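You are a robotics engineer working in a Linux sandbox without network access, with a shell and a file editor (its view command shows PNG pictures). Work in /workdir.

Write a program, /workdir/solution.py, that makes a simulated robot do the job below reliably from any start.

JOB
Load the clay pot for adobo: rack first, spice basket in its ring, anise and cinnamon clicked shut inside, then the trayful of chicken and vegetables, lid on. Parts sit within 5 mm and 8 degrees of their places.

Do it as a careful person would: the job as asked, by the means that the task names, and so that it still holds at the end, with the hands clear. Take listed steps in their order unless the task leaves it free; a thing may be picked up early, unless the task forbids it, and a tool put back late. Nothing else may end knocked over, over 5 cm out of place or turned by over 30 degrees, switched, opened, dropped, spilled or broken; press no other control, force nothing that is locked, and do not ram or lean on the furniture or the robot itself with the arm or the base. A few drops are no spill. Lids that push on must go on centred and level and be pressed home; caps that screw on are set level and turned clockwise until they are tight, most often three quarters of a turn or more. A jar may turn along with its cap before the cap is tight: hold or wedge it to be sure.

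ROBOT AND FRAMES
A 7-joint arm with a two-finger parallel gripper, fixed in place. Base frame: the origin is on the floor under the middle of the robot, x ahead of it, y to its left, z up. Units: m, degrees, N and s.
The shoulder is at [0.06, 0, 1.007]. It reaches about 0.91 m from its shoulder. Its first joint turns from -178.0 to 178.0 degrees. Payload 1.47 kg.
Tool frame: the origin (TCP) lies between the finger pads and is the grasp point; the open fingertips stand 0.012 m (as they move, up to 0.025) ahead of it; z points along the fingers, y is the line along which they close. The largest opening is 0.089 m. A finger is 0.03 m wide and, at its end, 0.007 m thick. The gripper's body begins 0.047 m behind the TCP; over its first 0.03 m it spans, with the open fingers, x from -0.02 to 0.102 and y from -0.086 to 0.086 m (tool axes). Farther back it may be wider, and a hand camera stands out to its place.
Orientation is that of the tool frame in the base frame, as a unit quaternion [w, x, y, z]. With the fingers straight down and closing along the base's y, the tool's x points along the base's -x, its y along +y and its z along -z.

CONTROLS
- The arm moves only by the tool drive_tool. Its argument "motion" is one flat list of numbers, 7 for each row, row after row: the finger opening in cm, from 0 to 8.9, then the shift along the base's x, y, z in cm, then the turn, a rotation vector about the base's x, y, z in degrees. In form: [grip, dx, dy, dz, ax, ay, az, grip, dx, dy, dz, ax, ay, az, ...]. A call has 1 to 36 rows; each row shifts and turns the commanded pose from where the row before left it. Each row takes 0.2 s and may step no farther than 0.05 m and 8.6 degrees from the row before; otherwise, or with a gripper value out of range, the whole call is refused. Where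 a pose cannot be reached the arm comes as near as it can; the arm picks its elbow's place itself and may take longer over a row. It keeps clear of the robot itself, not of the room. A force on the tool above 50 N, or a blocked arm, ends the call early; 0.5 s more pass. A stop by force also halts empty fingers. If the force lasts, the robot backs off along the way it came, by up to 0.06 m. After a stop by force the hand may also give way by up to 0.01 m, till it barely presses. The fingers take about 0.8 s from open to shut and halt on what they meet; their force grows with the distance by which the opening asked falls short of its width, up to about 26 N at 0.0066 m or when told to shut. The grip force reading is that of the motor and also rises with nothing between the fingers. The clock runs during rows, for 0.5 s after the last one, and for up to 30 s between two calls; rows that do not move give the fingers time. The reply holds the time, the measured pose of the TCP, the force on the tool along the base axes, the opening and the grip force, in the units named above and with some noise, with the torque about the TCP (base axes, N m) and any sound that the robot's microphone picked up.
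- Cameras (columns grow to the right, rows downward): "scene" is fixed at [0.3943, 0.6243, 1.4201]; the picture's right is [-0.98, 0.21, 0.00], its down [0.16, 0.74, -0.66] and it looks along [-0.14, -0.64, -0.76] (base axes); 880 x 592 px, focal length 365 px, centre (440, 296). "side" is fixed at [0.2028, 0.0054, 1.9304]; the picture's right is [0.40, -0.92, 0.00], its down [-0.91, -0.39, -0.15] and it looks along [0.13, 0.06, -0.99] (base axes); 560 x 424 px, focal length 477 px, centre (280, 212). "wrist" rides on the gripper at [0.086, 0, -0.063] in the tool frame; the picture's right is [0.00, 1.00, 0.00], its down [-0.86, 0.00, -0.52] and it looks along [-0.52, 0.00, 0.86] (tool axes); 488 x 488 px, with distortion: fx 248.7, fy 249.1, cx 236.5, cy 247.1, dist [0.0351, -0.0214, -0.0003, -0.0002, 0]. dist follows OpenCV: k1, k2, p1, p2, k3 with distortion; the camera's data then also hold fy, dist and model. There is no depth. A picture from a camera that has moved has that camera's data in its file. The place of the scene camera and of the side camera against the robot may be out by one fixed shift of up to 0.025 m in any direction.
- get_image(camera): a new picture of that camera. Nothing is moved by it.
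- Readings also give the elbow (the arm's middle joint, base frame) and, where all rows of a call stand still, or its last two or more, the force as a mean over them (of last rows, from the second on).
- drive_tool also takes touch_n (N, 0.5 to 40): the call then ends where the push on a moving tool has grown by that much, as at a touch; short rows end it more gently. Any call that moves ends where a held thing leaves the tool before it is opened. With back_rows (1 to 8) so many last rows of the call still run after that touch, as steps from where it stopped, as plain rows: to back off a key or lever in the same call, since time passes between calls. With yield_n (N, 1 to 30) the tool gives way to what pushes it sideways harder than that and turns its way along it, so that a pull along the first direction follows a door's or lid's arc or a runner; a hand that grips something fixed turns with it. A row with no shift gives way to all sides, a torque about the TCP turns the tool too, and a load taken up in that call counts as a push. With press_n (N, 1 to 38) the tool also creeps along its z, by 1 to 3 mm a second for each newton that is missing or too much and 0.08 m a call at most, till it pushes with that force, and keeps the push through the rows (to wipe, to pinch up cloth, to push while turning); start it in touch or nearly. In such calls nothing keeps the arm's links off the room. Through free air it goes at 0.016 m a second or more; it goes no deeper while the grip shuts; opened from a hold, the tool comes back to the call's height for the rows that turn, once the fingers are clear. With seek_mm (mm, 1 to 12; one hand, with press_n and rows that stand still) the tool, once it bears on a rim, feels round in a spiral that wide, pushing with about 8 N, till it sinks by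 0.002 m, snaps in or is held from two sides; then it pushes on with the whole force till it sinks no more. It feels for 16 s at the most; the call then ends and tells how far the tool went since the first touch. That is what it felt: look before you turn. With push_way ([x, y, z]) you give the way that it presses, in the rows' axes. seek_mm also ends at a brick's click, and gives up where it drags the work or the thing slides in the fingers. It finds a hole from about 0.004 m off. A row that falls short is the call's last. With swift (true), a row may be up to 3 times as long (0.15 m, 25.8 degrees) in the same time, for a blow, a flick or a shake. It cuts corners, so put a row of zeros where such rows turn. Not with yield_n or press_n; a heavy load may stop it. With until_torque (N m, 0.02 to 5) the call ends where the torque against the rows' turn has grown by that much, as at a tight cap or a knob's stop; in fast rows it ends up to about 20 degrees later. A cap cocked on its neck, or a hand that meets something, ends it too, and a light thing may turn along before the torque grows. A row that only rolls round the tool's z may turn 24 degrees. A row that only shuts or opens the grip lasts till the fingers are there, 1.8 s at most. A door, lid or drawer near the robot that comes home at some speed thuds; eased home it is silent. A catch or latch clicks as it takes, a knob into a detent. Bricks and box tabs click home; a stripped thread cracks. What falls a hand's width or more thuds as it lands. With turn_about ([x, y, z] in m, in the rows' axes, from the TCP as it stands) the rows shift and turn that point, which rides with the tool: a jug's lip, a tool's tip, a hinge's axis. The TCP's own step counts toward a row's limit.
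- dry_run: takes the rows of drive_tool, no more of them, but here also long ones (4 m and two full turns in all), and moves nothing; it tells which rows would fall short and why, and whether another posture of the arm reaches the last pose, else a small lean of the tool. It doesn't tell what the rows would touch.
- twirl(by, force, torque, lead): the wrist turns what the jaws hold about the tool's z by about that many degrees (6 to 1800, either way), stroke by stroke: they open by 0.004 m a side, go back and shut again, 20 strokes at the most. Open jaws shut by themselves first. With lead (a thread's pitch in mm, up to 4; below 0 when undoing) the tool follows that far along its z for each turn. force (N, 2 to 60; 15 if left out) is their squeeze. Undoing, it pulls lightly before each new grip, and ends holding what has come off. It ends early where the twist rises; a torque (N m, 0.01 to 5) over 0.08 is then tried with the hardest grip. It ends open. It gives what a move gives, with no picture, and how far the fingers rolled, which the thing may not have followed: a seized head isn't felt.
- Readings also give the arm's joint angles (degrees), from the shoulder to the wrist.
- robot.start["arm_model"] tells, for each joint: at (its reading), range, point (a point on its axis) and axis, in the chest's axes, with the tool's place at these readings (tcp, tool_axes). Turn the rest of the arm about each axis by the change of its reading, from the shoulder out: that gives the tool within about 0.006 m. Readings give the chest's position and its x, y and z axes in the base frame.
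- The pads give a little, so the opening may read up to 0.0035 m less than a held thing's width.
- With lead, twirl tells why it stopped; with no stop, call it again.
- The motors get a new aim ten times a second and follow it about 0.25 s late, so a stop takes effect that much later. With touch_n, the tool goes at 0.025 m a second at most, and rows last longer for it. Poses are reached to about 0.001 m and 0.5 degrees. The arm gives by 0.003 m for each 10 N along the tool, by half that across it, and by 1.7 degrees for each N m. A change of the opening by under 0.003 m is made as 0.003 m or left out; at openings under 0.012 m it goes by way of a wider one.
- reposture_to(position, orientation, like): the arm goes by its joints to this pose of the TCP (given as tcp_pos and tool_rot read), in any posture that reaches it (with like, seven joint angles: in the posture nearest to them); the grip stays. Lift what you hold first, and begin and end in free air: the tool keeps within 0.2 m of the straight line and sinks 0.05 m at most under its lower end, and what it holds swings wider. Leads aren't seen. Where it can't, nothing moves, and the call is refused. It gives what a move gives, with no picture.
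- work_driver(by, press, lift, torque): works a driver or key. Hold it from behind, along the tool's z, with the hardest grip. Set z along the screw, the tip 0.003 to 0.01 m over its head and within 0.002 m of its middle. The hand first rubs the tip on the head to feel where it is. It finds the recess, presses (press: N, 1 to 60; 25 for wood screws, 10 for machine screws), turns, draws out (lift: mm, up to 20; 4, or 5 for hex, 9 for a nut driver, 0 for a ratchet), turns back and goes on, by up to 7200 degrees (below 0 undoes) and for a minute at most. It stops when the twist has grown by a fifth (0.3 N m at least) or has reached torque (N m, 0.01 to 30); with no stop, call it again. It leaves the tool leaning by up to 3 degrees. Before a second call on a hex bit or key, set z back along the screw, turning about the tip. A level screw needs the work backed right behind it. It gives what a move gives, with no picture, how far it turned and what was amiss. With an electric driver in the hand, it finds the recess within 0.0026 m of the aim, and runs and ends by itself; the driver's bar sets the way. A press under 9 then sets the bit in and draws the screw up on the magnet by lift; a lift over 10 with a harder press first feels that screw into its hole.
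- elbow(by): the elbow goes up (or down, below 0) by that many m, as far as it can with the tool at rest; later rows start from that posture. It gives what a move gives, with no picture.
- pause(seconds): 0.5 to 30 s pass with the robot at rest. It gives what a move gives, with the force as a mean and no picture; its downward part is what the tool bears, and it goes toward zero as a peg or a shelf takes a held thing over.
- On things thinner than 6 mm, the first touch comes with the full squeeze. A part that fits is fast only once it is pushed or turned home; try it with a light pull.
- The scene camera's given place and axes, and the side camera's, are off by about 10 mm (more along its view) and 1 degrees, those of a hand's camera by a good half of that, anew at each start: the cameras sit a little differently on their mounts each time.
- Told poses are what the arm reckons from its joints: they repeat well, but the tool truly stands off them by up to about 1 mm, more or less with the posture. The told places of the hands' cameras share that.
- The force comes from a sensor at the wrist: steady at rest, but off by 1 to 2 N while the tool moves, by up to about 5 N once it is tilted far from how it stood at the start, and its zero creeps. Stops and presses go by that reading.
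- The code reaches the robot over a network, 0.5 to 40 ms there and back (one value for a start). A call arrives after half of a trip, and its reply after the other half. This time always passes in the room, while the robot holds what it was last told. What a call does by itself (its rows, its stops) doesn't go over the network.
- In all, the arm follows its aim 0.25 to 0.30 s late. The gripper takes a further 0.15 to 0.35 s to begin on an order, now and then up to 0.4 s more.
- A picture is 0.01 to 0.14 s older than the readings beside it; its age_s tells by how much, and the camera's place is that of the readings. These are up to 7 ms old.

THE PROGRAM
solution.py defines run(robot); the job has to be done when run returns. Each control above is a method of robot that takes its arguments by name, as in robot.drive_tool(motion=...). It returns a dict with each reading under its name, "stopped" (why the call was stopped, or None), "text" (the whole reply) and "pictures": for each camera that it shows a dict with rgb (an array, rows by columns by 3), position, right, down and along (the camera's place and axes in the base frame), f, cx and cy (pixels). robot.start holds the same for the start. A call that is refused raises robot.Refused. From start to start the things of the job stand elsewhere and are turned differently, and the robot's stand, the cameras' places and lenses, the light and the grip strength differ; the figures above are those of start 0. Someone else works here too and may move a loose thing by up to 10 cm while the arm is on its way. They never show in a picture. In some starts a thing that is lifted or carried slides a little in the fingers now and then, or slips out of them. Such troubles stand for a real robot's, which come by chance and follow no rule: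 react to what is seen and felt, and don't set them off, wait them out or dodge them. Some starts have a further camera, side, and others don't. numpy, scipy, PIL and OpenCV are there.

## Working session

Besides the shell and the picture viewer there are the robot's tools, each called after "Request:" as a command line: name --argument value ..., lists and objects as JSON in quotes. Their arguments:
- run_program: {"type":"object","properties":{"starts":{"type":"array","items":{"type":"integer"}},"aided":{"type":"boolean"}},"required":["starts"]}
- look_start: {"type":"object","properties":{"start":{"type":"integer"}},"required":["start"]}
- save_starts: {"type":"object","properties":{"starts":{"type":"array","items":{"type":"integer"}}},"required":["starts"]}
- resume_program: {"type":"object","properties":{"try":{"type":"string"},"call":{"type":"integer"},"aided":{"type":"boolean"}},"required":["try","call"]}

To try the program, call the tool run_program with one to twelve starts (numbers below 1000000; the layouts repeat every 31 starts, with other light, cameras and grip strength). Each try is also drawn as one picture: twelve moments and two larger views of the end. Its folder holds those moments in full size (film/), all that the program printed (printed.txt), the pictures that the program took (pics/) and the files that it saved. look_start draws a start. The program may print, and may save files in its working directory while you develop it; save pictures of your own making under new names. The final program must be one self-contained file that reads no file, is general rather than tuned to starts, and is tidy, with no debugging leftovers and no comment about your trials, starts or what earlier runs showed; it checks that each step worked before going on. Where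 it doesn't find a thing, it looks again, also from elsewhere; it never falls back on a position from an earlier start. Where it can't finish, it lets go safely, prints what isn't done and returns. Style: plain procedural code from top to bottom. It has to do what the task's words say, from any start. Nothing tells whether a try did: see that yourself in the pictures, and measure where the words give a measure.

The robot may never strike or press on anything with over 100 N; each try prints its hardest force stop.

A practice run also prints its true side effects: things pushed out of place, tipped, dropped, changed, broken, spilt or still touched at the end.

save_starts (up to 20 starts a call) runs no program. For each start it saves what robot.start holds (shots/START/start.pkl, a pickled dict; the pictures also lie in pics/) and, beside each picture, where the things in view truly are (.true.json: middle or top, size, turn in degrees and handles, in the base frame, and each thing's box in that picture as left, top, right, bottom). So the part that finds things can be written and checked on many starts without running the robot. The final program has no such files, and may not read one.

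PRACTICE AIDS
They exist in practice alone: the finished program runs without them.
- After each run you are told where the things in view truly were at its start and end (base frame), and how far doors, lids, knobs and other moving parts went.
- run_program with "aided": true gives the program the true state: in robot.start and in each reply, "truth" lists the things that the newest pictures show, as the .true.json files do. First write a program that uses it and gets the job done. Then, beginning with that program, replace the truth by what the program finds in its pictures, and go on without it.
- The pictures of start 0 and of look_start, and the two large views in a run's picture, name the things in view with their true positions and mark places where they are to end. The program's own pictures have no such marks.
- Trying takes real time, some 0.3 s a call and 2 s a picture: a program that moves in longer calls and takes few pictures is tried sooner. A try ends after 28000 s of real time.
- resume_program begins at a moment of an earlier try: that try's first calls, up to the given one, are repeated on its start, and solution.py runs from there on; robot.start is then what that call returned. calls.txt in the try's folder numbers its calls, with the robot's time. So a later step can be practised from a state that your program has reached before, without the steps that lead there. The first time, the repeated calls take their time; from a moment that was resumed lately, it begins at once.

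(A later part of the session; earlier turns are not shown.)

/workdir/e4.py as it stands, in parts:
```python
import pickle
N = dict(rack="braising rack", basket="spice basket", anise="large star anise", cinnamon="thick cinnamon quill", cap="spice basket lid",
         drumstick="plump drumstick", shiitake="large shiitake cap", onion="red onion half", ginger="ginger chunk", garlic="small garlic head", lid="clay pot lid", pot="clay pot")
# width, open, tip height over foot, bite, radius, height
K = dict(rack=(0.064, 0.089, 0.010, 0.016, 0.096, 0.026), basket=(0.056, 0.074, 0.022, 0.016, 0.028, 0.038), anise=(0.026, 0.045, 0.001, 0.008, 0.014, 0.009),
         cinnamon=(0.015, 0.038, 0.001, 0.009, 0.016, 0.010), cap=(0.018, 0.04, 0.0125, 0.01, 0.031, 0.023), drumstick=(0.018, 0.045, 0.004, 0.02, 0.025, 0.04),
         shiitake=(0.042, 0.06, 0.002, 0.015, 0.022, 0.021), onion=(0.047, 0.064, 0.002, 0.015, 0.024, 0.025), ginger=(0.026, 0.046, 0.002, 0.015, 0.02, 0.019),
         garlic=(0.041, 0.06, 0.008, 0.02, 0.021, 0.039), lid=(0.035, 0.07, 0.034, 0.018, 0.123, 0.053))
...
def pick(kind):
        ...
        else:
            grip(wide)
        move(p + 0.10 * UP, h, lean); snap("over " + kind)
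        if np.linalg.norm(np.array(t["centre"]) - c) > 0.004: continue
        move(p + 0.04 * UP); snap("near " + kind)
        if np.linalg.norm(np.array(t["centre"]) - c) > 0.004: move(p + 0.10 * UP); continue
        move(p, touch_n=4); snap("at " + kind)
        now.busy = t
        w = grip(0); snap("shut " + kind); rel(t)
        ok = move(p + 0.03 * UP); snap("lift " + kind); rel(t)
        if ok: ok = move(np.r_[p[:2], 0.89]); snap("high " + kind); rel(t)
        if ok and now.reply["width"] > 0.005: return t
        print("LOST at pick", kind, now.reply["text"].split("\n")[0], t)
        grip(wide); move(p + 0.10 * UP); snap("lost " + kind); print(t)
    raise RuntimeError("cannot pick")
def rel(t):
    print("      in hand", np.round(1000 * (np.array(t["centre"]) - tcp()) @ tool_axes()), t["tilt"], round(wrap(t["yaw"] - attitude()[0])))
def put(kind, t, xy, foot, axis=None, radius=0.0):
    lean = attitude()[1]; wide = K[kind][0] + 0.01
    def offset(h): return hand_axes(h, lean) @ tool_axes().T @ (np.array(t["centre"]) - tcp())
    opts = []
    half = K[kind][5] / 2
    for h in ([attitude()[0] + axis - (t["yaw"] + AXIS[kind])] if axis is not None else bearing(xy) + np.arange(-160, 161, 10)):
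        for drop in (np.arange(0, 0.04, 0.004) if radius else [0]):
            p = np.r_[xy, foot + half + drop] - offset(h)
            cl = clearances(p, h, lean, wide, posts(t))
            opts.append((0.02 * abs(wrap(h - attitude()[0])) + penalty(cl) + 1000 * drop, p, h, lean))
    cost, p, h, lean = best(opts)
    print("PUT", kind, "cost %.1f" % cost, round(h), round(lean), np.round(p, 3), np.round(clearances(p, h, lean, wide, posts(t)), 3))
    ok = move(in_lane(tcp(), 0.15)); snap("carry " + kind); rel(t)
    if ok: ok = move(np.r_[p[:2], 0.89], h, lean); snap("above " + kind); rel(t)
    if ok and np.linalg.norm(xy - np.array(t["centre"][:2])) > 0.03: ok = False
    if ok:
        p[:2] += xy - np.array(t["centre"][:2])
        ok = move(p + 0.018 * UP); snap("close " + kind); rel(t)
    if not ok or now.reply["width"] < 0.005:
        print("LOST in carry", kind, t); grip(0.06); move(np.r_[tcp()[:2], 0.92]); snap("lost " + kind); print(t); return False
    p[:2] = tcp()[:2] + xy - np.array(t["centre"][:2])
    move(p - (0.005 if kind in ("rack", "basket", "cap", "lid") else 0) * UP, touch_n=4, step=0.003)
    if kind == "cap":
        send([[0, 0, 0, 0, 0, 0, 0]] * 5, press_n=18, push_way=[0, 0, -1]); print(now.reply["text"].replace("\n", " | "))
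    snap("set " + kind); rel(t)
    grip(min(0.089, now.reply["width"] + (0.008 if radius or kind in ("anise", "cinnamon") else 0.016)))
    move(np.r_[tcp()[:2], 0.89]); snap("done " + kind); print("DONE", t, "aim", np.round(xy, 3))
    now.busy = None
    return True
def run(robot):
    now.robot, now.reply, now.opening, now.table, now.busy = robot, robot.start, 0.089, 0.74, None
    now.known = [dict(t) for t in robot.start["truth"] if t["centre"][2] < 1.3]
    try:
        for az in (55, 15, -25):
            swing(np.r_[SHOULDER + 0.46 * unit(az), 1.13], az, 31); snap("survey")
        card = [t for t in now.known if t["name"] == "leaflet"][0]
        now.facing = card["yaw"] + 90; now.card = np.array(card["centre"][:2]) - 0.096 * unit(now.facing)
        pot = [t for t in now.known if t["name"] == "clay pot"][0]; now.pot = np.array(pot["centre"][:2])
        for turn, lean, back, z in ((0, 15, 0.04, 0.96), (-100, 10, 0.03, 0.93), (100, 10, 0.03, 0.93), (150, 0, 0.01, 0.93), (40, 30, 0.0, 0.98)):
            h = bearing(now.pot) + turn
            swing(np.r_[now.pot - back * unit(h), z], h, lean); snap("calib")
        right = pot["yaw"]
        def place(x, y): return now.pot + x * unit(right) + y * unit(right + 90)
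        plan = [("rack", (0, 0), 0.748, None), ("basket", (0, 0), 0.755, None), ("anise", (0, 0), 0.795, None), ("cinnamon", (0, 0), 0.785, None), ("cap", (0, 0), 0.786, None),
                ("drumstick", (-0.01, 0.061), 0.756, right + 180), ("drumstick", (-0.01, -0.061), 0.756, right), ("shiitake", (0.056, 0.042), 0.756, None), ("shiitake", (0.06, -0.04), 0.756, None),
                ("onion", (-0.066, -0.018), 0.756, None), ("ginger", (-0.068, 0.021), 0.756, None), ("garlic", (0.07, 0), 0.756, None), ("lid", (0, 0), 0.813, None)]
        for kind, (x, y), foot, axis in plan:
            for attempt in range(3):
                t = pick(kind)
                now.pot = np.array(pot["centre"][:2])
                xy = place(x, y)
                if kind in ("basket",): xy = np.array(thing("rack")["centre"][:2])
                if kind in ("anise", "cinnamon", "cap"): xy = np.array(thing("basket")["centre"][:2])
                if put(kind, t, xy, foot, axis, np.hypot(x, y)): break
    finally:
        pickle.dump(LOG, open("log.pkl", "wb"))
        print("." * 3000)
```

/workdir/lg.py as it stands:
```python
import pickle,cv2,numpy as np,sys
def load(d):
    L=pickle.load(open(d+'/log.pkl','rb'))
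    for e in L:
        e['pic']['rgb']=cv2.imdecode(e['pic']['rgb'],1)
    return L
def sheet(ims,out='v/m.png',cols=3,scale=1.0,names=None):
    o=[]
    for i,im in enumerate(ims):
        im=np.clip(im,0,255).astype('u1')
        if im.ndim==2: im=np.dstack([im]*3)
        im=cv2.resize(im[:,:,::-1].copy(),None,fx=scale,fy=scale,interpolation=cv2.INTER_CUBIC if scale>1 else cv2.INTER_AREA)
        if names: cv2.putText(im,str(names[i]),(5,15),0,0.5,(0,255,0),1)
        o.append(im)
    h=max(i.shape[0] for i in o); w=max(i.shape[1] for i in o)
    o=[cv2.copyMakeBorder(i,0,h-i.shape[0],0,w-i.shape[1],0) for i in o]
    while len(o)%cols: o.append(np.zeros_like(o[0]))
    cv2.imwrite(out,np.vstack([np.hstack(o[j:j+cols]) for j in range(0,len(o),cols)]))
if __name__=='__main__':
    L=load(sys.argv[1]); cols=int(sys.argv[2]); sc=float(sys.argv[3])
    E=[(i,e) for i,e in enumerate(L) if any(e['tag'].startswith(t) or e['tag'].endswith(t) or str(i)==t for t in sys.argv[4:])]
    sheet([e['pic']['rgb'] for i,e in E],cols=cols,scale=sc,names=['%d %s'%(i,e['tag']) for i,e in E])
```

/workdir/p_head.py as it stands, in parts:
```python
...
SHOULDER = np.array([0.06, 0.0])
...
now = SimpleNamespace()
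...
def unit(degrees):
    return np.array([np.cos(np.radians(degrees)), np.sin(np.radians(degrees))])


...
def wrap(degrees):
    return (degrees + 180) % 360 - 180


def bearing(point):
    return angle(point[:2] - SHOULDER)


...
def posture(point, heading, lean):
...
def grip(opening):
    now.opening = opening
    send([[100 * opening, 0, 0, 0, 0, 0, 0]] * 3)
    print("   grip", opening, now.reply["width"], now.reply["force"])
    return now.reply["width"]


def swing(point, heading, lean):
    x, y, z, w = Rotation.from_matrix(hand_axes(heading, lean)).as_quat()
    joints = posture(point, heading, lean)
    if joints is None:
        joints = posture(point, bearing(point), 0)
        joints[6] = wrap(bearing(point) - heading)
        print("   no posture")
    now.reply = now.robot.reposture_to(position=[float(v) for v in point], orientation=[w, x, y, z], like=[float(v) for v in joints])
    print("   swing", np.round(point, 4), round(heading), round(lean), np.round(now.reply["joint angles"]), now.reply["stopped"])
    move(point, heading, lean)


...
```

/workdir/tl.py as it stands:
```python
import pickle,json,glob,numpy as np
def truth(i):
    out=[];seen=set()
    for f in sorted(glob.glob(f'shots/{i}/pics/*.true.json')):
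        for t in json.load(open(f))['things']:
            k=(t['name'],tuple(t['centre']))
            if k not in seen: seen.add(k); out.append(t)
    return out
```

Request:
run_program --starts '[1]' --aided true

```text
start 1: the program ran to its end; ended at 197 s after 133 calls; force stops 0; side effects: none; picture: runs/010_start1/film.png
truly, at the start (base frame, m): clay pot middle [0.401, 0.006, 0.781], turned -91.0 degrees; braising rack middle [0.642, -0.395, 0.753], turned 90.0 degrees; spice basket middle [0.634, 0.335, 0.763], turned 88.0 degrees; clay pot lid middle [0.403, -0.306, 0.767], turned 179.0 degrees; large star anise middle [0.602, 0.499, 0.748], turned -82.0 degrees; thick cinnamon quill middle [0.676, 0.494, 0.749], turned 86.0 degrees; plump drumstick middle [0.386, 0.243, 0.762], turned -29.0 degrees; plump drumstick middle [0.382, 0.316, 0.762], turned -22.0 degrees; large shiitake cap middle [0.335, 0.377, 0.755], turned -83.0 degrees; large shiitake cap middle [0.348, 0.444, 0.755], turned -13.0 degrees; small garlic head middle [0.408, 0.386, 0.763], turned -83.0 degrees; ginger chunk middle [0.486, 0.295, 0.753], turned -54.0 degrees; red onion half middle [0.449, 0.446, 0.756], turned -53.0 degrees; spice basket lid middle [0.637, 0.425, 0.755], turned 88.0 degrees; yellow tray middle [0.401, 0.345, 0.747], turned -83.0 degrees; leaflet middle [0.647, 0.015, 0.873], turned -90.0 degrees
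truly, at the end (base frame, m): clay pot middle [0.401, 0.006, 0.781], turned -91.0 degrees; braising rack middle [0.642, -0.395, 0.753], turned 90.0 degrees; spice basket middle [0.634, 0.335, 0.763], turned 88.0 degrees; clay pot lid middle [0.403, -0.306, 0.767], turned 179.0 degrees; large star anise middle [0.602, 0.499, 0.748], turned -81.0 degrees; thick cinnamon quill middle [0.676, 0.494, 0.749], turned 86.0 degrees; plump drumstick middle [0.387, 0.243, 0.762], turned -30.0 degrees; plump drumstick middle [0.383, 0.316, 0.762], turned -23.0 degrees; large shiitake cap middle [0.335, 0.377, 0.755], turned -83.0 degrees; large shiitake cap middle [0.349, 0.444, 0.755], turned -12.0 degrees; small garlic head middle [0.408, 0.386, 0.763], turned -83.0 degrees; ginger chunk middle [0.486, 0.295, 0.753], turned -54.0 degrees; red onion half middle [0.449, 0.446, 0.756], turned -53.0 degrees; spice basket lid middle [0.637, 0.425, 0.755], turned 88.0 degrees; yellow tray middle [0.401, 0.345, 0.747], turned -83.0 degrees; white tray middle [0.637, 0.411, 0.747], turned -92.0 degrees
.............................................................................................................................................................................................................................................................................................................................................................................................................................................................................................................................................................................................................................................................................................................................................................................................................................................................................................................................................................................................................................................................................................................................................................................................................................................................................................................................................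......................................................................................................................................................................................................................................................................................................................................................................................................................................................................................................................................................................................................................................................................................................................................................................................................................................................................................................................................................................................................................................................................................................................................................................................................................................................
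```

```bash
cd /workdir; grep -E "CURVE|TRUTH|PICK|stopped" runs/010_start1/printed.txt | cut -c1-200; grep -A12 TEXT runs/010_start1/printed.txt | head -14 | cut -c1-200
```

```text
PICK anise [0.602, 0.499, 0.748] -82.0 0 cost 6.0 43 6 [0.064 0.34  0.017]
CURVE anise 30 0.0295 0.0 [-0.2, -0.1, 0.1] None
CURVE anise 29 0.0284 0.0 [-0.2, 0.0, 0.1] None
CURVE anise 28 0.0277 0.0 [-0.2, 0.0, 0.0] None
CURVE anise 27 0.0266 0.5 [-0.2, 0.0, 0.0] None
CURVE anise 26 0.0266 2.3 [-0.2, 0.0, 0.2] None
CURVE anise 25 0.0263 3.6 [-0.1, 0.0, 0.2] None
CURVE anise 24 0.0259 4.6 [-0.2, 0.0, 0.2] None
CURVE anise 23 0.0259 7.1 [-0.3, 0.1, 0.3] None
CURVE anise 22 0.0259 7.6 [-0.3, 0.0, 0.2] None
CURVE anise 21 0.0256 12.1 [-0.3, -0.1, 0.2] None
CURVE anise 20 0.0256 14.8 [-0.3, 0.0, 0.2] None
CURVE anise 19 0.0252 16.9 [-0.4, -0.1, 0.1] None
CURVE anise 18 0.0252 16.9 [-0.4, 0.0, 0.2] None
CURVE anise 17 0.0248 17.9 [-0.3, -0.1, 0.2] None
CURVE anise 0 0.0241 24.4
TRUTH [{'name': 'large star anise', 'centre': [0.602, 0.499, 0.748], 'size': [0.028, 0.028, 0.009], 'yaw': -81.0, 'tilt': 0, 'foot_top_z': [0.744, 0.753]}]
PICK shiitake [0.348, 0.444, 0.755] -13.0 0 cost 0.0 57 0 [0.173 0.261 0.016]
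CURVE shiitake 45 0.0446 0.1 [-0.3, -0.4, 0.3] None
CURVE shiitake 44 0.0436 0.1 [-0.2, -0.3, 0.4] None
CURVE shiitake 43 0.0428 0.8 [-0.2, -0.4, 0.3] None
CURVE shiitake 42 0.0425 1.6 [-0.4, -0.5, 0.3] None
CURVE shiitake 41 0.0421 1.8 [-0.1, -0.4, 0.2] None
CURVE shiitake 40 0.0418 3.6 [-0.3, -0.3, 0.5] None
CURVE shiitake 39 0.0418 4.9 [-0.4, -0.3, 0.6] None
CURVE shiitake 38 0.041 6.4 [-0.3, -0.4, 0.7] None
CURVE shiitake 37 0.0407 7.3 [-0.1, -0.2, 1.4] None
CURVE shiitake 36 0.0407 10.1 [-0.2, 0.0, 1.4] None
CURVE shiitake 35 0.0403 14.7 [-0.3, 0.1, 1.2] None
CURVE shiitake 34 0.04 15.6 [-0.2, 0.0, 0.9] None
CURVE shiitake 33 0.04 17.7 [-0.2, -0.1, 0.5] None
CURVE shiitake 32 0.04 17.3 [-0.6, -0.3, 2.6] None
CURVE shiitake 31 0.0396 22.7 [-0.3, -0.4, 0.9] None
CURVE shiitake 30 0.0396 22.9 [-0.5, -0.3, 0.5] None
CURVE shiitake 29 0.0392 23.2 [-0.2, -0.4, 0.4] None
CURVE shiitake 0 0.0392 23.0
TRUTH [{'name': 'large shiitake cap', 'centre': [0.335, 0.377, 0.755], 'size': [0.043, 0.041, 0.021], 'yaw': -83.0, 'tilt': 0, 'foot_top_z': [0.744, 0.765]}, {'name': 'large shiitake cap', 'centre': [
PICK onion [0.449, 0.446, 0.756] -53.0 0 cost 0.0 49 0 [0.166 0.265 0.033]
CURVE onion 50 0.0497 0.1 [-0.1, -0.1, 0.2] None
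CURVE onion 49 0.049 0.1 [-0.2, -0.1, 0.2] None
CURVE onion 48 0.0475 0.0 [-0.2, -0.1, 0.2] None
CURVE onion 47 0.0468 0.5 [0.0, -0.1, 0.3] None
CURVE onion 46 0.0468 2.5 [0.0, -0.1, 0.2] None
CURVE onion 45 0.0468 5.3 [-0.1, -0.1, 0.3] None
CURVE onion 44 0.0468 7.7 [-0.1, 0.1, 0.3] None
CURVE onion 43 0.0468 8.0 [-0.1, 0.1, 0.3] None
CURVE onion 42 0.0468 10.2 [0.0, 0.2, 0.3] None
CURVE onion 41 0.0468 16.4 [0.0, 0.0, 0.4] None
CURVE onion 40 0.0468 15.8 [-0.1, 0.1, 0.4] None
CURVE onion 0 0.0468 27.3
TRUTH [{'name': 'red onion half', 'centre': [0.449, 0.446, 0.756], 'size': [0.048, 0.046, 0.025], 'yaw': -53.0, 'tilt': 0, 'foot_top_z': [0.744, 0.769]}]
TEXT t: 70.7
tcp_pos: [0.6016, 0.4986, 0.7718]
tool_rot: [-0.02, 0.931, 0.362, 0.05]
force: [-0.3, -0.1, 0.2]
mean force: [-0.4, -0.05, 0.24]
torque: [0.01, -0.05, 0.0]
width: 0.0248
grasp_force: 17.9
joint angles: [42.1, 66.3, 1.2, 47.6, -1.2, 59.9, 0.5]
elbow: [0.2741, 0.1951, 1.077]
joints allow a turn about the tool's z of: [190.0, -190.0]
chest position: [0.0, 0.0001, 1.007]
chest axes: [[1.0, 0.0, 0.0], [0.0, 1.0, 0.0], [0.0, 0.0, 1.0]]
--
```

View /workdir/start0/pics/000_side.png

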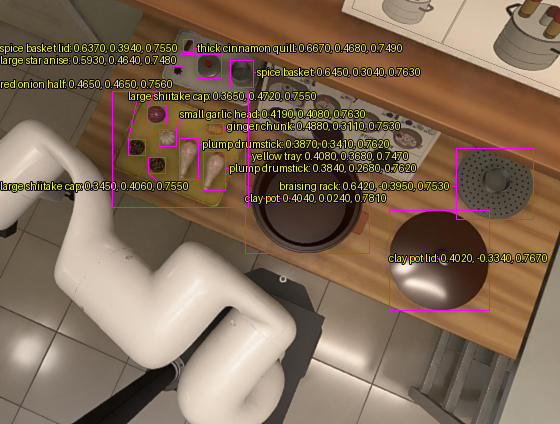

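```bash
cd /workdir; python3 lg.py runs/009_start5 3 1.0 survey calib "over rack"
```

```text
(no output)
```

View /workdir/v/m.png

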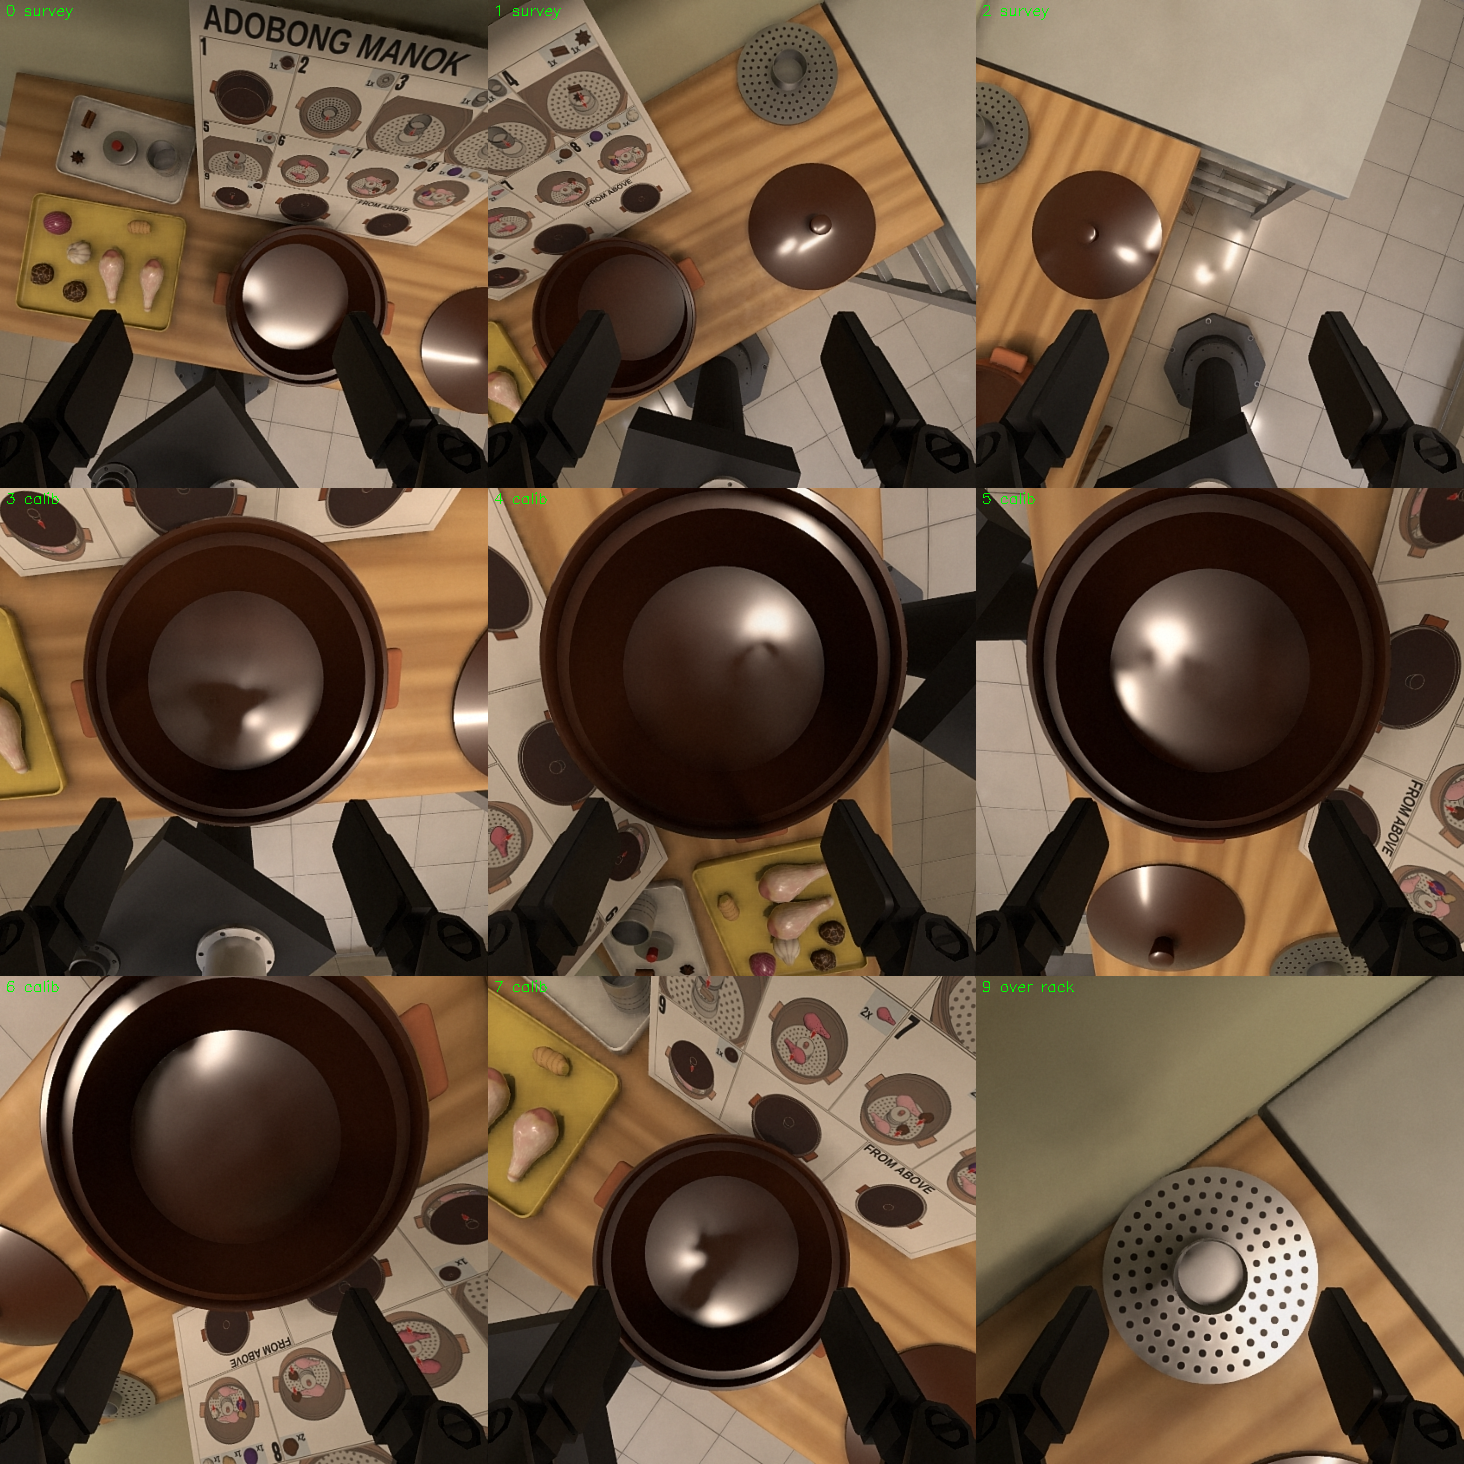

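```bash
cd /workdir; python3 - <<'EOF'
import numpy as np,cv2
from tl import truth
print(hasattr(cv2,'SIFT_create'),cv2.__version__)
D={}
for i in range(31):
    T=truth(i)
    for t in T:
        for tr in T:
            if 'tray' in tr['name'] and 'tray' not in t['name']:
                a=np.radians(tr['yaw']); d=np.subtract(t['centre'],tr['centre'])[:2]
                u=np.array([d@[np.cos(a),np.sin(a)],d@[-np.sin(a),np.cos(a)]])
                m=np.array(tr['size'][:2])/2-np.abs(u)
                if m.min()>0: D.setdefault(t['name'],[]).append(np.r_[m,u])
for k,v in D.items(): v=np.array(v); print(k,len(v),v.min(0).round(3),v.max(0).round(3))
EOF
python3 - <<'EOF'
s=open('/workdir/e4.py').read()
s=s.replace('import pickle\n','import pickle, functools\nprint = functools.partial(print, file=open("notes.txt", "w"), flush=True)\n')
s=s.replace('anise=(0.026, 0.045,','anise=(0.026, 0.037,').replace('cinnamon=(0.015, 0.038','cinnamon=(0.015, 0.03')
s=s.replace('w = grip(0); snap','w = squeeze(kind); snap')
s=s.replace('def rel(t):','''def squeeze(kind):
    if kind in ("rack", "lid", "cap", "basket"): return grip(0)
    want = 0.006 if kind == "drumstick" else 0.003
    w = grip(K[kind][0] - want)
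    while w - now.opening < want - 0.0005 and now.opening > 0.004: w = grip(min(now.opening - 0.003, w - want))
    return w
def rel(t):''')
s=s.replace('now.reply["width"] > 0.005','now.reply["width"] > now.opening + 0.0015').replace('now.reply["width"] < 0.005','now.reply["width"] < now.opening + 0.0015')
s=s.replace('        print("." * 3000)\n','')
open('/workdir/e6.py','w').write(s)
h=open('/workdir/p_head.py').read()
h=h.replace('''    if joints is None:
        joints = posture(point, bearing(point), 0)
        joints[6] = wrap(bearing(point) - heading)
        print("   no posture")
''','''    for pull in (0.02, 0.04, 0.06, 0.09, -0.02, -0.04, -0.07):
        if joints is None:
            joints = posture(point - pull * np.r_[unit(bearing(point)), 0], heading, lean)
            if joints is not None:
                point = point - pull * np.r_[unit(bearing(point)), 0]
                print("   pulled", pull)
    if joints is None:
        joints = posture(np.r_[SHOULDER + 0.5 * unit(bearing(point)), point[2]], bearing(point), 0)
        joints[6] = wrap(bearing(point) - heading)
        print("   no posture")
''')
open('/workdir/p_head.py','w').write(h)
EOF
cat p_head.py e6.py > solution.py
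```

```text
True 4.12.0
plump drumstick 40 [ 0.045  0.082  0.025 -0.028] [ 0.12   0.089  0.1   -0.021]
large shiitake cap 40 [ 0.039  0.048 -0.106 -0.062] [ 0.106  0.071 -0.039 -0.039]
small garlic head 20 [ 0.104  0.097 -0.041  0.011] [ 0.106  0.099 -0.039  0.013]
ginger chunk 20 [0.084 0.031 0.059 0.077] [0.086 0.033 0.061 0.079]
red onion half 20 [ 0.05   0.048 -0.095  0.059] [ 0.051  0.051 -0.094  0.062]
spice basket 4 [0.043 0.074 0.076 0.   ] [0.044 0.075 0.077 0.001]
large star anise 4 [ 0.033  0.037 -0.087 -0.038] [ 0.034  0.038 -0.086 -0.037]
thick cinnamon quill 4 [ 0.034  0.039 -0.086  0.036] [ 0.036  0.039 -0.084  0.036]
spice basket lid 4 [ 0.106  0.074 -0.014 -0.   ] [ 0.107  0.075 -0.013  0.001]
```

Request:
run_program --starts '[1,2,3,4,6,7,8,16]' --aided true

```text
start 1: the program ran to its end; ended at 441 s after 405 calls; force stops 0; side effects: none; picture: runs/011_start1/film.png
truly, at the start (base frame, m): clay pot middle [0.401, 0.006, 0.781], turned -91.0 degrees; braising rack middle [0.642, -0.395, 0.753], turned 90.0 degrees; spice basket middle [0.634, 0.335, 0.763], turned 88.0 degrees; clay pot lid middle [0.403, -0.306, 0.767], turned 179.0 degrees; large star anise middle [0.602, 0.499, 0.748], turned -82.0 degrees; thick cinnamon quill middle [0.676, 0.494, 0.749], turned 86.0 degrees; plump drumstick middle [0.386, 0.243, 0.762], turned -29.0 degrees; plump drumstick middle [0.382, 0.316, 0.762], turned -22.0 degrees; large shiitake cap middle [0.335, 0.377, 0.755], turned -83.0 degrees; large shiitake cap middle [0.348, 0.444, 0.755], turned -13.0 degrees; small garlic head middle [0.408, 0.386, 0.763], turned -83.0 degrees; ginger chunk middle [0.486, 0.295, 0.753], turned -54.0 degrees; red onion half middle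 [0.449, 0.446, 0.756], turned -53.0 degrees; spice basket lid middle [0.637, 0.425, 0.755], turned 88.0 degrees; yellow tray middle [0.401, 0.345, 0.747], turned -83.0 degrees; leaflet middle [0.647, 0.015, 0.873], turned -90.0 degrees
truly, at the end (base frame, m): clay pot middle [0.401, 0.006, 0.781], turned -91.0 degrees; braising rack middle [0.401, 0.006, 0.761], turned 85.0 degrees; spice basket middle [0.403, 0.006, 0.774], turned 88.0 degrees; clay pot lid middle [0.402, 0.006, 0.839], turned -178.0 degrees; large star anise middle [0.403, 0.006, 0.763], turned -72.0 degrees; thick cinnamon quill middle [0.403, 0.005, 0.773], turned -43.0 degrees; plump drumstick middle [0.339, 0.029, 0.773], turned -125.0 degrees; plump drumstick middle [0.462, 0.015, 0.773], turned 60.0 degrees; large shiitake cap middle [0.36, -0.053, 0.766], turned -87.0 degrees; large shiitake cap middle [0.442, -0.051, 0.766], turned 33.0 degrees; small garlic head middle [0.402, -0.064, 0.774], turned -75.0 degrees; ginger chunk middle [0.423, 0.072, 0.764], turned -153.0 degrees; red onion half middle [0.38, 0.071, 0.767], turned -21.0 degrees; spice basket lid middle [0.403, 0.006, 0.798], turned 91.0 degrees; leaflet middle [0.647, 0.015, 0.873], turned -90.0 degrees; yellow tray middle [0.401, 0.345, 0.747], turned -83.0 degrees

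start 2: the program ran to its end; ended at 449 s after 406 calls; force stops 0; side effects: none; picture: runs/011_start2/film.png
truly, at the start (base frame, m): clay pot middle [0.409, 0.306, 0.781], turned -47.0 degrees; braising rack middle [0.847, 0.209, 0.753], turned -61.0 degrees; spice basket middle [0.362, 0.653, 0.763], turned 134.0 degrees; clay pot lid middle [0.655, 0.019, 0.767], turned 48.0 degrees; large star anise middle [0.221, 0.744, 0.748], turned -36.0 degrees; thick cinnamon quill middle [0.276, 0.794, 0.749], turned 132.0 degrees; plump drumstick middle [0.22, 0.454, 0.762], turned 7.0 degrees; plump drumstick middle [0.173, 0.51, 0.762], turned 14.0 degrees; large shiitake cap middle [0.099, 0.53, 0.755], turned -46.0 degrees; large shiitake cap middle [0.069, 0.592, 0.755], turned 24.0 degrees; small garlic head middle [0.152, 0.581, 0.763], turned -46.0 degrees; ginger chunk middle [0.269, 0.555, 0.753], turned -17.0 degrees; red onion half middle [0.149, 0.654, 0.756], turned -16.0 degrees; spice basket lid middle [0.299, 0.718, 0.755], turned 134.0 degrees; yellow tray middle [0.171, 0.544, 0.747], turned -46.0 degrees; leaflet middle [0.588, 0.468, 0.873], turned -45.0 degrees
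truly, at the end (base frame, m): clay pot middle [0.409, 0.306, 0.781], turned -47.0 degrees; braising rack middle [0.41, 0.308, 0.761], turned -75.0 degrees; spice basket middle [0.411, 0.308, 0.774], turned 131.0 degrees; clay pot lid middle [0.41, 0.307, 0.839], turned 47.0 degrees; large star anise middle [0.412, 0.307, 0.763], turned -22.0 degrees; thick cinnamon quill middle [0.41, 0.308, 0.773], turned -25.0 degrees; plump drumstick middle [0.352, 0.276, 0.774], turned -1.0 degrees; plump drumstick middle [0.446, 0.354, 0.773], turned 96.0 degrees; large shiitake cap middle [0.424, 0.235, 0.766], turned -49.0 degrees; large shiitake cap middle [0.478, 0.293, 0.766], turned 91.0 degrees; small garlic head middle [0.459, 0.256, 0.774], turned -38.0 degrees; ginger chunk middle [0.379, 0.369, 0.768], turned -177.0 degrees; red onion half middle [0.35, 0.34, 0.767], turned 32.0 degrees; spice basket lid middle [0.411, 0.308, 0.798], turned 134.0 degrees; leaflet middle [0.588, 0.468, 0.873], turned -45.0 degrees; yellow tray middle [0.171, 0.544, 0.747], turned -46.0 degrees

start 3: the program ran to its end; ended at 441 s after 406 calls; force stops 0; side effects: none; picture: runs/011_start3/film.png
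truly, at the start (base frame, m): clay pot middle [0.412, 0.007, 0.781], turned -89.0 degrees; braising rack middle [0.63, -0.429, 0.753], turned 83.0 degrees; spice basket middle [0.63, 0.303, 0.763], turned 93.0 degrees; clay pot lid middle [0.377, -0.304, 0.767], turned 2.0 degrees; large star anise middle [0.583, 0.464, 0.748], turned -77.0 degrees; thick cinnamon quill middle [0.657, 0.466, 0.749], turned 91.0 degrees; plump drumstick middle [0.378, 0.259, 0.762], turned -39.0 degrees; plump drumstick middle [0.386, 0.332, 0.762], turned -32.0 degrees; large shiitake cap middle [0.349, 0.399, 0.755], turned -92.0 degrees; large shiitake cap middle [0.373, 0.464, 0.755], turned -22.0 degrees; small garlic head middle [0.422, 0.396, 0.763], turned -92.0 degrees; ginger chunk middle [0.484, 0.294, 0.753], turned -63.0 degrees; red onion half middle [0.473, 0.449, 0.756], turned -62.0 degrees; spice basket lid middle [0.625, 0.393, 0.755], turned 93.0 degrees; yellow tray middle [0.409, 0.357, 0.747], turned -92.0 degrees
truly, at the end (base frame, m): clay pot middle [0.412, 0.007, 0.781], turned -89.0 degrees; braising rack middle [0.413, 0.008, 0.761], turned 82.0 degrees; spice basket middle [0.414, 0.008, 0.774], turned 96.0 degrees; clay pot lid middle [0.413, 0.006, 0.839], turned -2.0 degrees; large star anise middle [0.414, 0.008, 0.763], turned -51.0 degrees; thick cinnamon quill middle [0.412, 0.007, 0.773], turned -39.0 degrees; plump drumstick middle [0.351, 0.023, 0.773], turned -138.0 degrees; plump drumstick middle [0.473, 0.018, 0.773], turned 57.0 degrees; large shiitake cap middle [0.373, -0.054, 0.766], turned -95.0 degrees; large shiitake cap middle [0.456, -0.048, 0.766], turned 25.0 degrees; small garlic head middle [0.413, -0.059, 0.774],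 turned -90.0 degrees; ginger chunk middle [0.432, 0.076, 0.764], turned -147.0 degrees; red onion half middle [0.389, 0.071, 0.767], turned -29.0 degrees; spice basket lid middle [0.414, 0.008, 0.798], turned 89.0 degrees; leaflet middle [0.647, 0.015, 0.873], turned -90.0 degrees; yellow tray middle [0.409, 0.357, 0.747], turned -92.0 degrees

start 4: the program crashed; ended at 152 s after 128 calls; force stops 0; side effects: adobo cinnamon is still touched; picture: runs/011_start4/film.png
truly, at the start (base frame, m): clay pot middle [0.408, -0.137, 0.781], turned -90.0 degrees; braising rack middle [0.637, -0.534, 0.753], turned 93.0 degrees; spice basket middle [0.612, 0.168, 0.763], turned 95.0 degrees; clay pot lid middle [0.385, -0.495, 0.767], turned 175.0 degrees; large star anise middle [0.56, 0.327, 0.748], turned -75.0 degrees; thick cinnamon quill middle [0.634, 0.331, 0.749], turned 93.0 degrees; plump drumstick middle [0.359, 0.101, 0.762], turned -35.0 degrees; plump drumstick middle [0.362, 0.174, 0.762], turned -28.0 degrees; large shiitake cap middle [0.32, 0.239, 0.755], turned -88.0 degrees; large shiitake cap middle [0.34, 0.305, 0.755], turned -18.0 degrees; small garlic head middle [0.394, 0.241, 0.763], turned -88.0 degrees; ginger chunk middle [0.463, 0.143, 0.753], turned -59.0 degrees; red onion half middle [0.44, 0.297, 0.756], turned -58.0 degrees; spice basket lid middle [0.604, 0.257, 0.755], turned 95.0 degrees; yellow tray middle [0.383, 0.201, 0.747], turned -88.0 degrees
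truly, at the end (base frame, m): clay pot middle [0.408, -0.137, 0.781], turned -90.0 degrees; braising rack middle [0.408, -0.137, 0.761], turned 74.0 degrees; spice basket middle [0.408, -0.138, 0.774], turned 97.0 degrees; clay pot lid middle [0.385, -0.495, 0.767], turned 175.0 degrees; large star anise middle [0.408, -0.139, 0.763], turned -101.0 degrees; thick cinnamon quill middle [0.634, 0.331, 0.749], turned -177.0 degrees; plump drumstick middle [0.359, 0.101, 0.762], turned -35.0 degrees; plump drumstick middle [0.362, 0.174, 0.762], turned -28.0 degrees; large shiitake cap middle [0.32, 0.239, 0.755], turned -88.0 degrees; large shiitake cap middle [0.34, 0.305, 0.755], turned -18.0 degrees; small garlic head middle [0.394, 0.241, 0.763], turned -88.0 degrees; ginger chunk middle [0.463, 0.143, 0.753], turned -59.0 degrees; red onion half middle [0.44, 0.297, 0.756], turned -58.0 degrees; spice basket lid middle [0.604, 0.257, 0.755], turned 95.0 degrees; white tray middle [0.605, 0.243, 0.747], turned -85.0 degrees; yellow tray middle [0.383, 0.201, 0.747], turned -88.0 degrees
Traceback (most recent call last):
  File "solution.py", line 329, in run
    t = pick(kind)
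  File "solution.py", line 266, in pick
    w = squeeze(kind); snap("shut " + kind); rel(t)
  File "solution.py", line 277, in squeeze
    while w - now.opening < want - 0.0005 and now.opening > 0.004: w = grip(min(now.opening - 0.003, w - want))
                                                                       ~~~~^^^^^^^^^^^^^^^^^^^^^^^^^^^^^^^^^^^^
  File "solution.py", line 168, in grip
    send([[100 * opening, 0, 0, 0, 0, 0, 0]] * 3)
    ~~~~^^^^^^^^^^^^^^^^^^^^^^^^^^^^^^^^^^^^^^^^^
  File "solution.py", line 139, in send
    now.reply = now.robot.drive_tool(motion=[float(v) for row in rows[first:first + 36] for v in row], **options)
                ~~~~~~~~~~~~~~~~~~~~^^^^^^^^^^^^^^^^^^^^^^^^^^^^^^^^^^^^^^^^^^^^^^^^^^^^^^^^^^^^^^^^^^^^^^^^^^^^^
Refused: -0.3 is not a number from 0 to 8.9

start 6: the program crashed; ended at 241 s after 224 calls; force stops 0; side effects: none; picture: runs/011_start6/film.png
truly, at the start (base frame, m): clay pot middle [0.411, -0.027, 0.781], turned -91.0 degrees; braising rack middle [0.644, -0.465, 0.753], turned 88.0 degrees; spice basket middle [0.626, 0.259, 0.763], turned 90.0 degrees; clay pot lid middle [0.38, -0.448, 0.767], turned 9.0 degrees; large star anise middle [0.587, 0.421, 0.748], turned -80.0 degrees; thick cinnamon quill middle [0.661, 0.42, 0.749], turned 89.0 degrees; plump drumstick middle [0.366, 0.222, 0.762], turned -40.0 degrees; plump drumstick middle [0.375, 0.295, 0.762], turned -33.0 degrees; large shiitake cap middle [0.338, 0.363, 0.755], turned -93.0 degrees; large shiitake cap middle [0.364, 0.427, 0.755], turned -23.0 degrees; small garlic head middle [0.412, 0.359, 0.763], turned -93.0 degrees; ginger chunk middle [0.473, 0.256, 0.753], turned -64.0 degrees; red onion half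 middle [0.463, 0.411, 0.756], turned -63.0 degrees; spice basket lid middle [0.625, 0.349, 0.755], turned 90.0 degrees; yellow tray middle [0.398, 0.32, 0.747], turned -93.0 degrees; leaflet middle [0.647, -0.035, 0.873], turned -90.0 degrees
truly, at the end (base frame, m): clay pot middle [0.411, -0.027, 0.781], turned -91.0 degrees; braising rack middle [0.412, -0.027, 0.761], turned 92.0 degrees; spice basket middle [0.413, -0.027, 0.774], turned 92.0 degrees; clay pot lid middle [0.38, -0.448, 0.767], turned 9.0 degrees; large star anise middle [0.592, 0.429, 0.748], turned -81.0 degrees; thick cinnamon quill middle [0.667, 0.423, 0.749], turned -84.0 degrees; plump drumstick middle [0.366, 0.222, 0.762], turned -40.0 degrees; plump drumstick middle [0.375, 0.295, 0.762], turned -33.0 degrees; large shiitake cap middle [0.338, 0.363, 0.755], turned -93.0 degrees; large shiitake cap middle [0.364, 0.427, 0.755], turned -23.0 degrees; small garlic head middle [0.412, 0.359, 0.763], turned -93.0 degrees; ginger chunk middle [0.473, 0.256, 0.753], turned -64.0 degrees; red onion half middle [0.463, 0.411, 0.756], turned -63.0 degrees; spice basket lid middle [0.63, 0.352, 0.755], turned 89.0 degrees; white tray middle [0.63, 0.339, 0.747], turned -91.0 degrees; yellow tray middle [0.398, 0.32, 0.747], turned -93.0 degrees
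Traceback (most recent call last):
  File "solution.py", line 329, in run
    t = pick(kind)
  File "solution.py", line 272, in pick
    raise RuntimeError("cannot pick")
RuntimeError: cannot pick

start 7: the program ran to its end; ended at 437 s after 408 calls; force stops 0; side effects: none; picture: runs/011_start7/film.png
truly, at the start (base frame, m): clay pot middle [0.415, -0.085, 0.781], turned -90.0 degrees; braising rack middle [0.644, -0.502, 0.753], turned 87.0 degrees; spice basket middle [0.639, 0.201, 0.763], turned 86.0 degrees; clay pot lid middle [0.371, -0.46, 0.767], turned 104.0 degrees; large star anise middle [0.613, 0.366, 0.748], turned -84.0 degrees; thick cinnamon quill middle [0.686, 0.359, 0.749], turned 84.0 degrees; plump drumstick middle [0.362, 0.174, 0.762], turned -34.0 degrees; plump drumstick middle [0.364, 0.247, 0.762], turned -27.0 degrees; large shiitake cap middle [0.322, 0.311, 0.755], turned -88.0 degrees; large shiitake cap middle [0.341, 0.378, 0.755], turned -18.0 degrees; small garlic head middle [0.396, 0.314, 0.763], turned -88.0 degrees; ginger chunk middle [0.466, 0.217, 0.753], turned -59.0 degrees; red onion half middle [0.441, 0.371, 0.756], turned -58.0 degrees; spice basket lid middle [0.645, 0.29, 0.755], turned 86.0 degrees; yellow tray middle [0.385, 0.274, 0.747], turned -88.0 degrees; white tray middle [0.644, 0.277, 0.747], turned -94.0 degrees
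truly, at the end (base frame, m): clay pot middle [0.415, -0.085, 0.781], turned -90.0 degrees; braising rack middle [0.417, -0.085, 0.761], turned 76.0 degrees; spice basket middle [0.418, -0.085, 0.774], turned 84.0 degrees; clay pot lid middle [0.415, -0.085, 0.839], turned 107.0 degrees; large star anise middle [0.418, -0.085, 0.763], turned -72.0 degrees; thick cinnamon quill middle [0.418, -0.085, 0.773], turned 42.0 degrees; plump drumstick middle [0.353, -0.067, 0.774], turned -38.0 degrees; plump drumstick middle [0.476, -0.075, 0.773], turned 47.0 degrees; large shiitake cap middle [0.378, -0.147, 0.766], turned -89.0 degrees; large shiitake cap middle [0.459, -0.143, 0.766], turned 34.0 degrees; small garlic head middle [0.418, -0.156, 0.774], turned -76.0 degrees; ginger chunk middle [0.436, -0.017, 0.764], turned -150.0 degrees; red onion half middle [0.392, -0.02, 0.767], turned -17.0 degrees; spice basket lid middle [0.418, -0.085, 0.798], turned 87.0 degrees; leaflet middle [0.649, -0.094, 0.873], turned -90.0 degrees; yellow tray middle [0.385, 0.274, 0.747], turned -88.0 degrees

start 8: the program ran to its end; ended at 468 s after 428 calls; force stops 0; side effects: none; picture: runs/011_start8/film.png
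truly, at the start (base frame, m): clay pot middle [0.398, -0.099, 0.781], turned -91.0 degrees; braising rack middle [0.647, -0.524, 0.753], turned 88.0 degrees; spice basket middle [0.606, 0.208, 0.763], turned 81.0 degrees; clay pot lid middle [0.399, -0.403, 0.767], turned 93.0 degrees; large star anise middle [0.594, 0.375, 0.748], turned -89.0 degrees; thick cinnamon quill middle [0.667, 0.362, 0.749], turned 79.0 degrees; plump drumstick middle [0.352, 0.198, 0.762], turned -36.0 degrees; plump drumstick middle [0.357, 0.271, 0.762], turned -29.0 degrees; large shiitake cap middle [0.317, 0.337, 0.755], turned -90.0 degrees; large shiitake cap middle [0.338, 0.402, 0.755], turned -20.0 degrees; small garlic head middle [0.39, 0.337, 0.763], turned -90.0 degrees; ginger chunk middle [0.457, 0.238, 0.753], turned -61.0 degrees; red onion half middle [0.438, 0.392, 0.756], turned -60.0 degrees; spice basket lid middle [0.62, 0.297, 0.755], turned 81.0 degrees; yellow tray middle [0.379, 0.297, 0.747], turned -90.0 degrees; leaflet middle [0.647, -0.085, 0.873], turned -90.0 degrees
truly, at the end (base frame, m): clay pot middle [0.398, -0.099, 0.781], turned -91.0 degrees; braising rack middle [0.399, -0.1, 0.761], turned 79.0 degrees; spice basket middle [0.4, -0.1, 0.774], turned 83.0 degrees; clay pot lid middle [0.399, -0.099, 0.839], turned 97.0 degrees; large star anise middle [0.4, -0.1, 0.763], turned -79.0 degrees; thick cinnamon quill middle [0.4, -0.099, 0.773], turned -87.0 degrees; plump drumstick middle [0.338, -0.076, 0.773], turned -121.0 degrees; plump drumstick middle [0.458, -0.091, 0.773], turned 55.0 degrees; large shiitake cap middle [0.357, -0.158, 0.766], turned -81.0 degrees; large shiitake cap middle [0.442, -0.157, 0.766], turned 34.0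 degrees; small garlic head middle [0.401, -0.169, 0.774], turned -84.0 degrees; ginger chunk middle [0.421, -0.032, 0.764], turned -152.0 degrees; red onion half middle [0.377, -0.034, 0.767], turned -33.0 degrees; spice basket lid middle [0.4, -0.1, 0.798], turned 75.0 degrees; leaflet middle [0.647, -0.085, 0.873], turned -90.0 degrees; yellow tray middle [0.379, 0.297, 0.747], turned -90.0 degrees

start 16: the program ran to its end; ended at 442 s after 407 calls; force stops 0; side effects: none; picture: runs/011_start16/film.png
truly, at the start (base frame, m): clay pot middle [0.46, 0.269, 0.781], turned -45.0 degrees; braising rack middle [0.91, 0.139, 0.753], turned 135.0 degrees; spice basket middle [0.401, 0.621, 0.763], turned 136.0 degrees; clay pot lid middle [0.681, 0.031, 0.767], turned 135.0 degrees; large star anise middle [0.257, 0.707, 0.748], turned -34.0 degrees; thick cinnamon quill middle [0.31, 0.759, 0.749], turned 135.0 degrees; plump drumstick middle [0.238, 0.405, 0.762], turned 6.0 degrees; plump drumstick middle [0.192, 0.462, 0.762], turned 13.0 degrees; large shiitake cap middle [0.118, 0.483, 0.755], turned -47.0 degrees; large shiitake cap middle [0.089, 0.546, 0.755], turned 23.0 degrees; small garlic head middle [0.172, 0.533, 0.763], turned -47.0 degrees; ginger chunk middle [0.288, 0.505, 0.753], turned -18.0 degrees; red onion half middle [0.169, 0.606, 0.756], turned -17.0 degrees; spice basket lid middle [0.336, 0.684, 0.755], turned 136.0 degrees
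truly, at the end (base frame, m): clay pot middle [0.46, 0.269, 0.781], turned -45.0 degrees; braising rack middle [0.462, 0.271, 0.761], turned 120.0 degrees; spice basket middle [0.462, 0.272, 0.774], turned 140.0 degrees; clay pot lid middle [0.461, 0.27, 0.839], turned 137.0 degrees; large star anise middle [0.463, 0.272, 0.763], turned -55.0 degrees; thick cinnamon quill middle [0.46, 0.272, 0.773], turned -49.0 degrees; plump drumstick middle [0.401, 0.244, 0.773], turned -84.0 degrees; plump drumstick middle [0.495, 0.321, 0.774], turned 176.0 degrees; large shiitake cap middle [0.474, 0.198, 0.766], turned -45.0 degrees; large shiitake cap middle [0.531, 0.26, 0.766], turned 75.0 degrees; small garlic head middle [0.511, 0.219, 0.774], turned -39.0 degrees; ginger chunk middle [0.428, 0.332, 0.764], turned -106.0 degrees; red onion half middle [0.397, 0.3, 0.767], turned -155.0 degrees; spice basket lid middle [0.462, 0.272, 0.798], turned 134.0 degrees; leaflet middle [0.623, 0.433, 0.873], turned -45.0 degrees; yellow tray middle [0.19, 0.496, 0.747], turned -47.0 degrees
```

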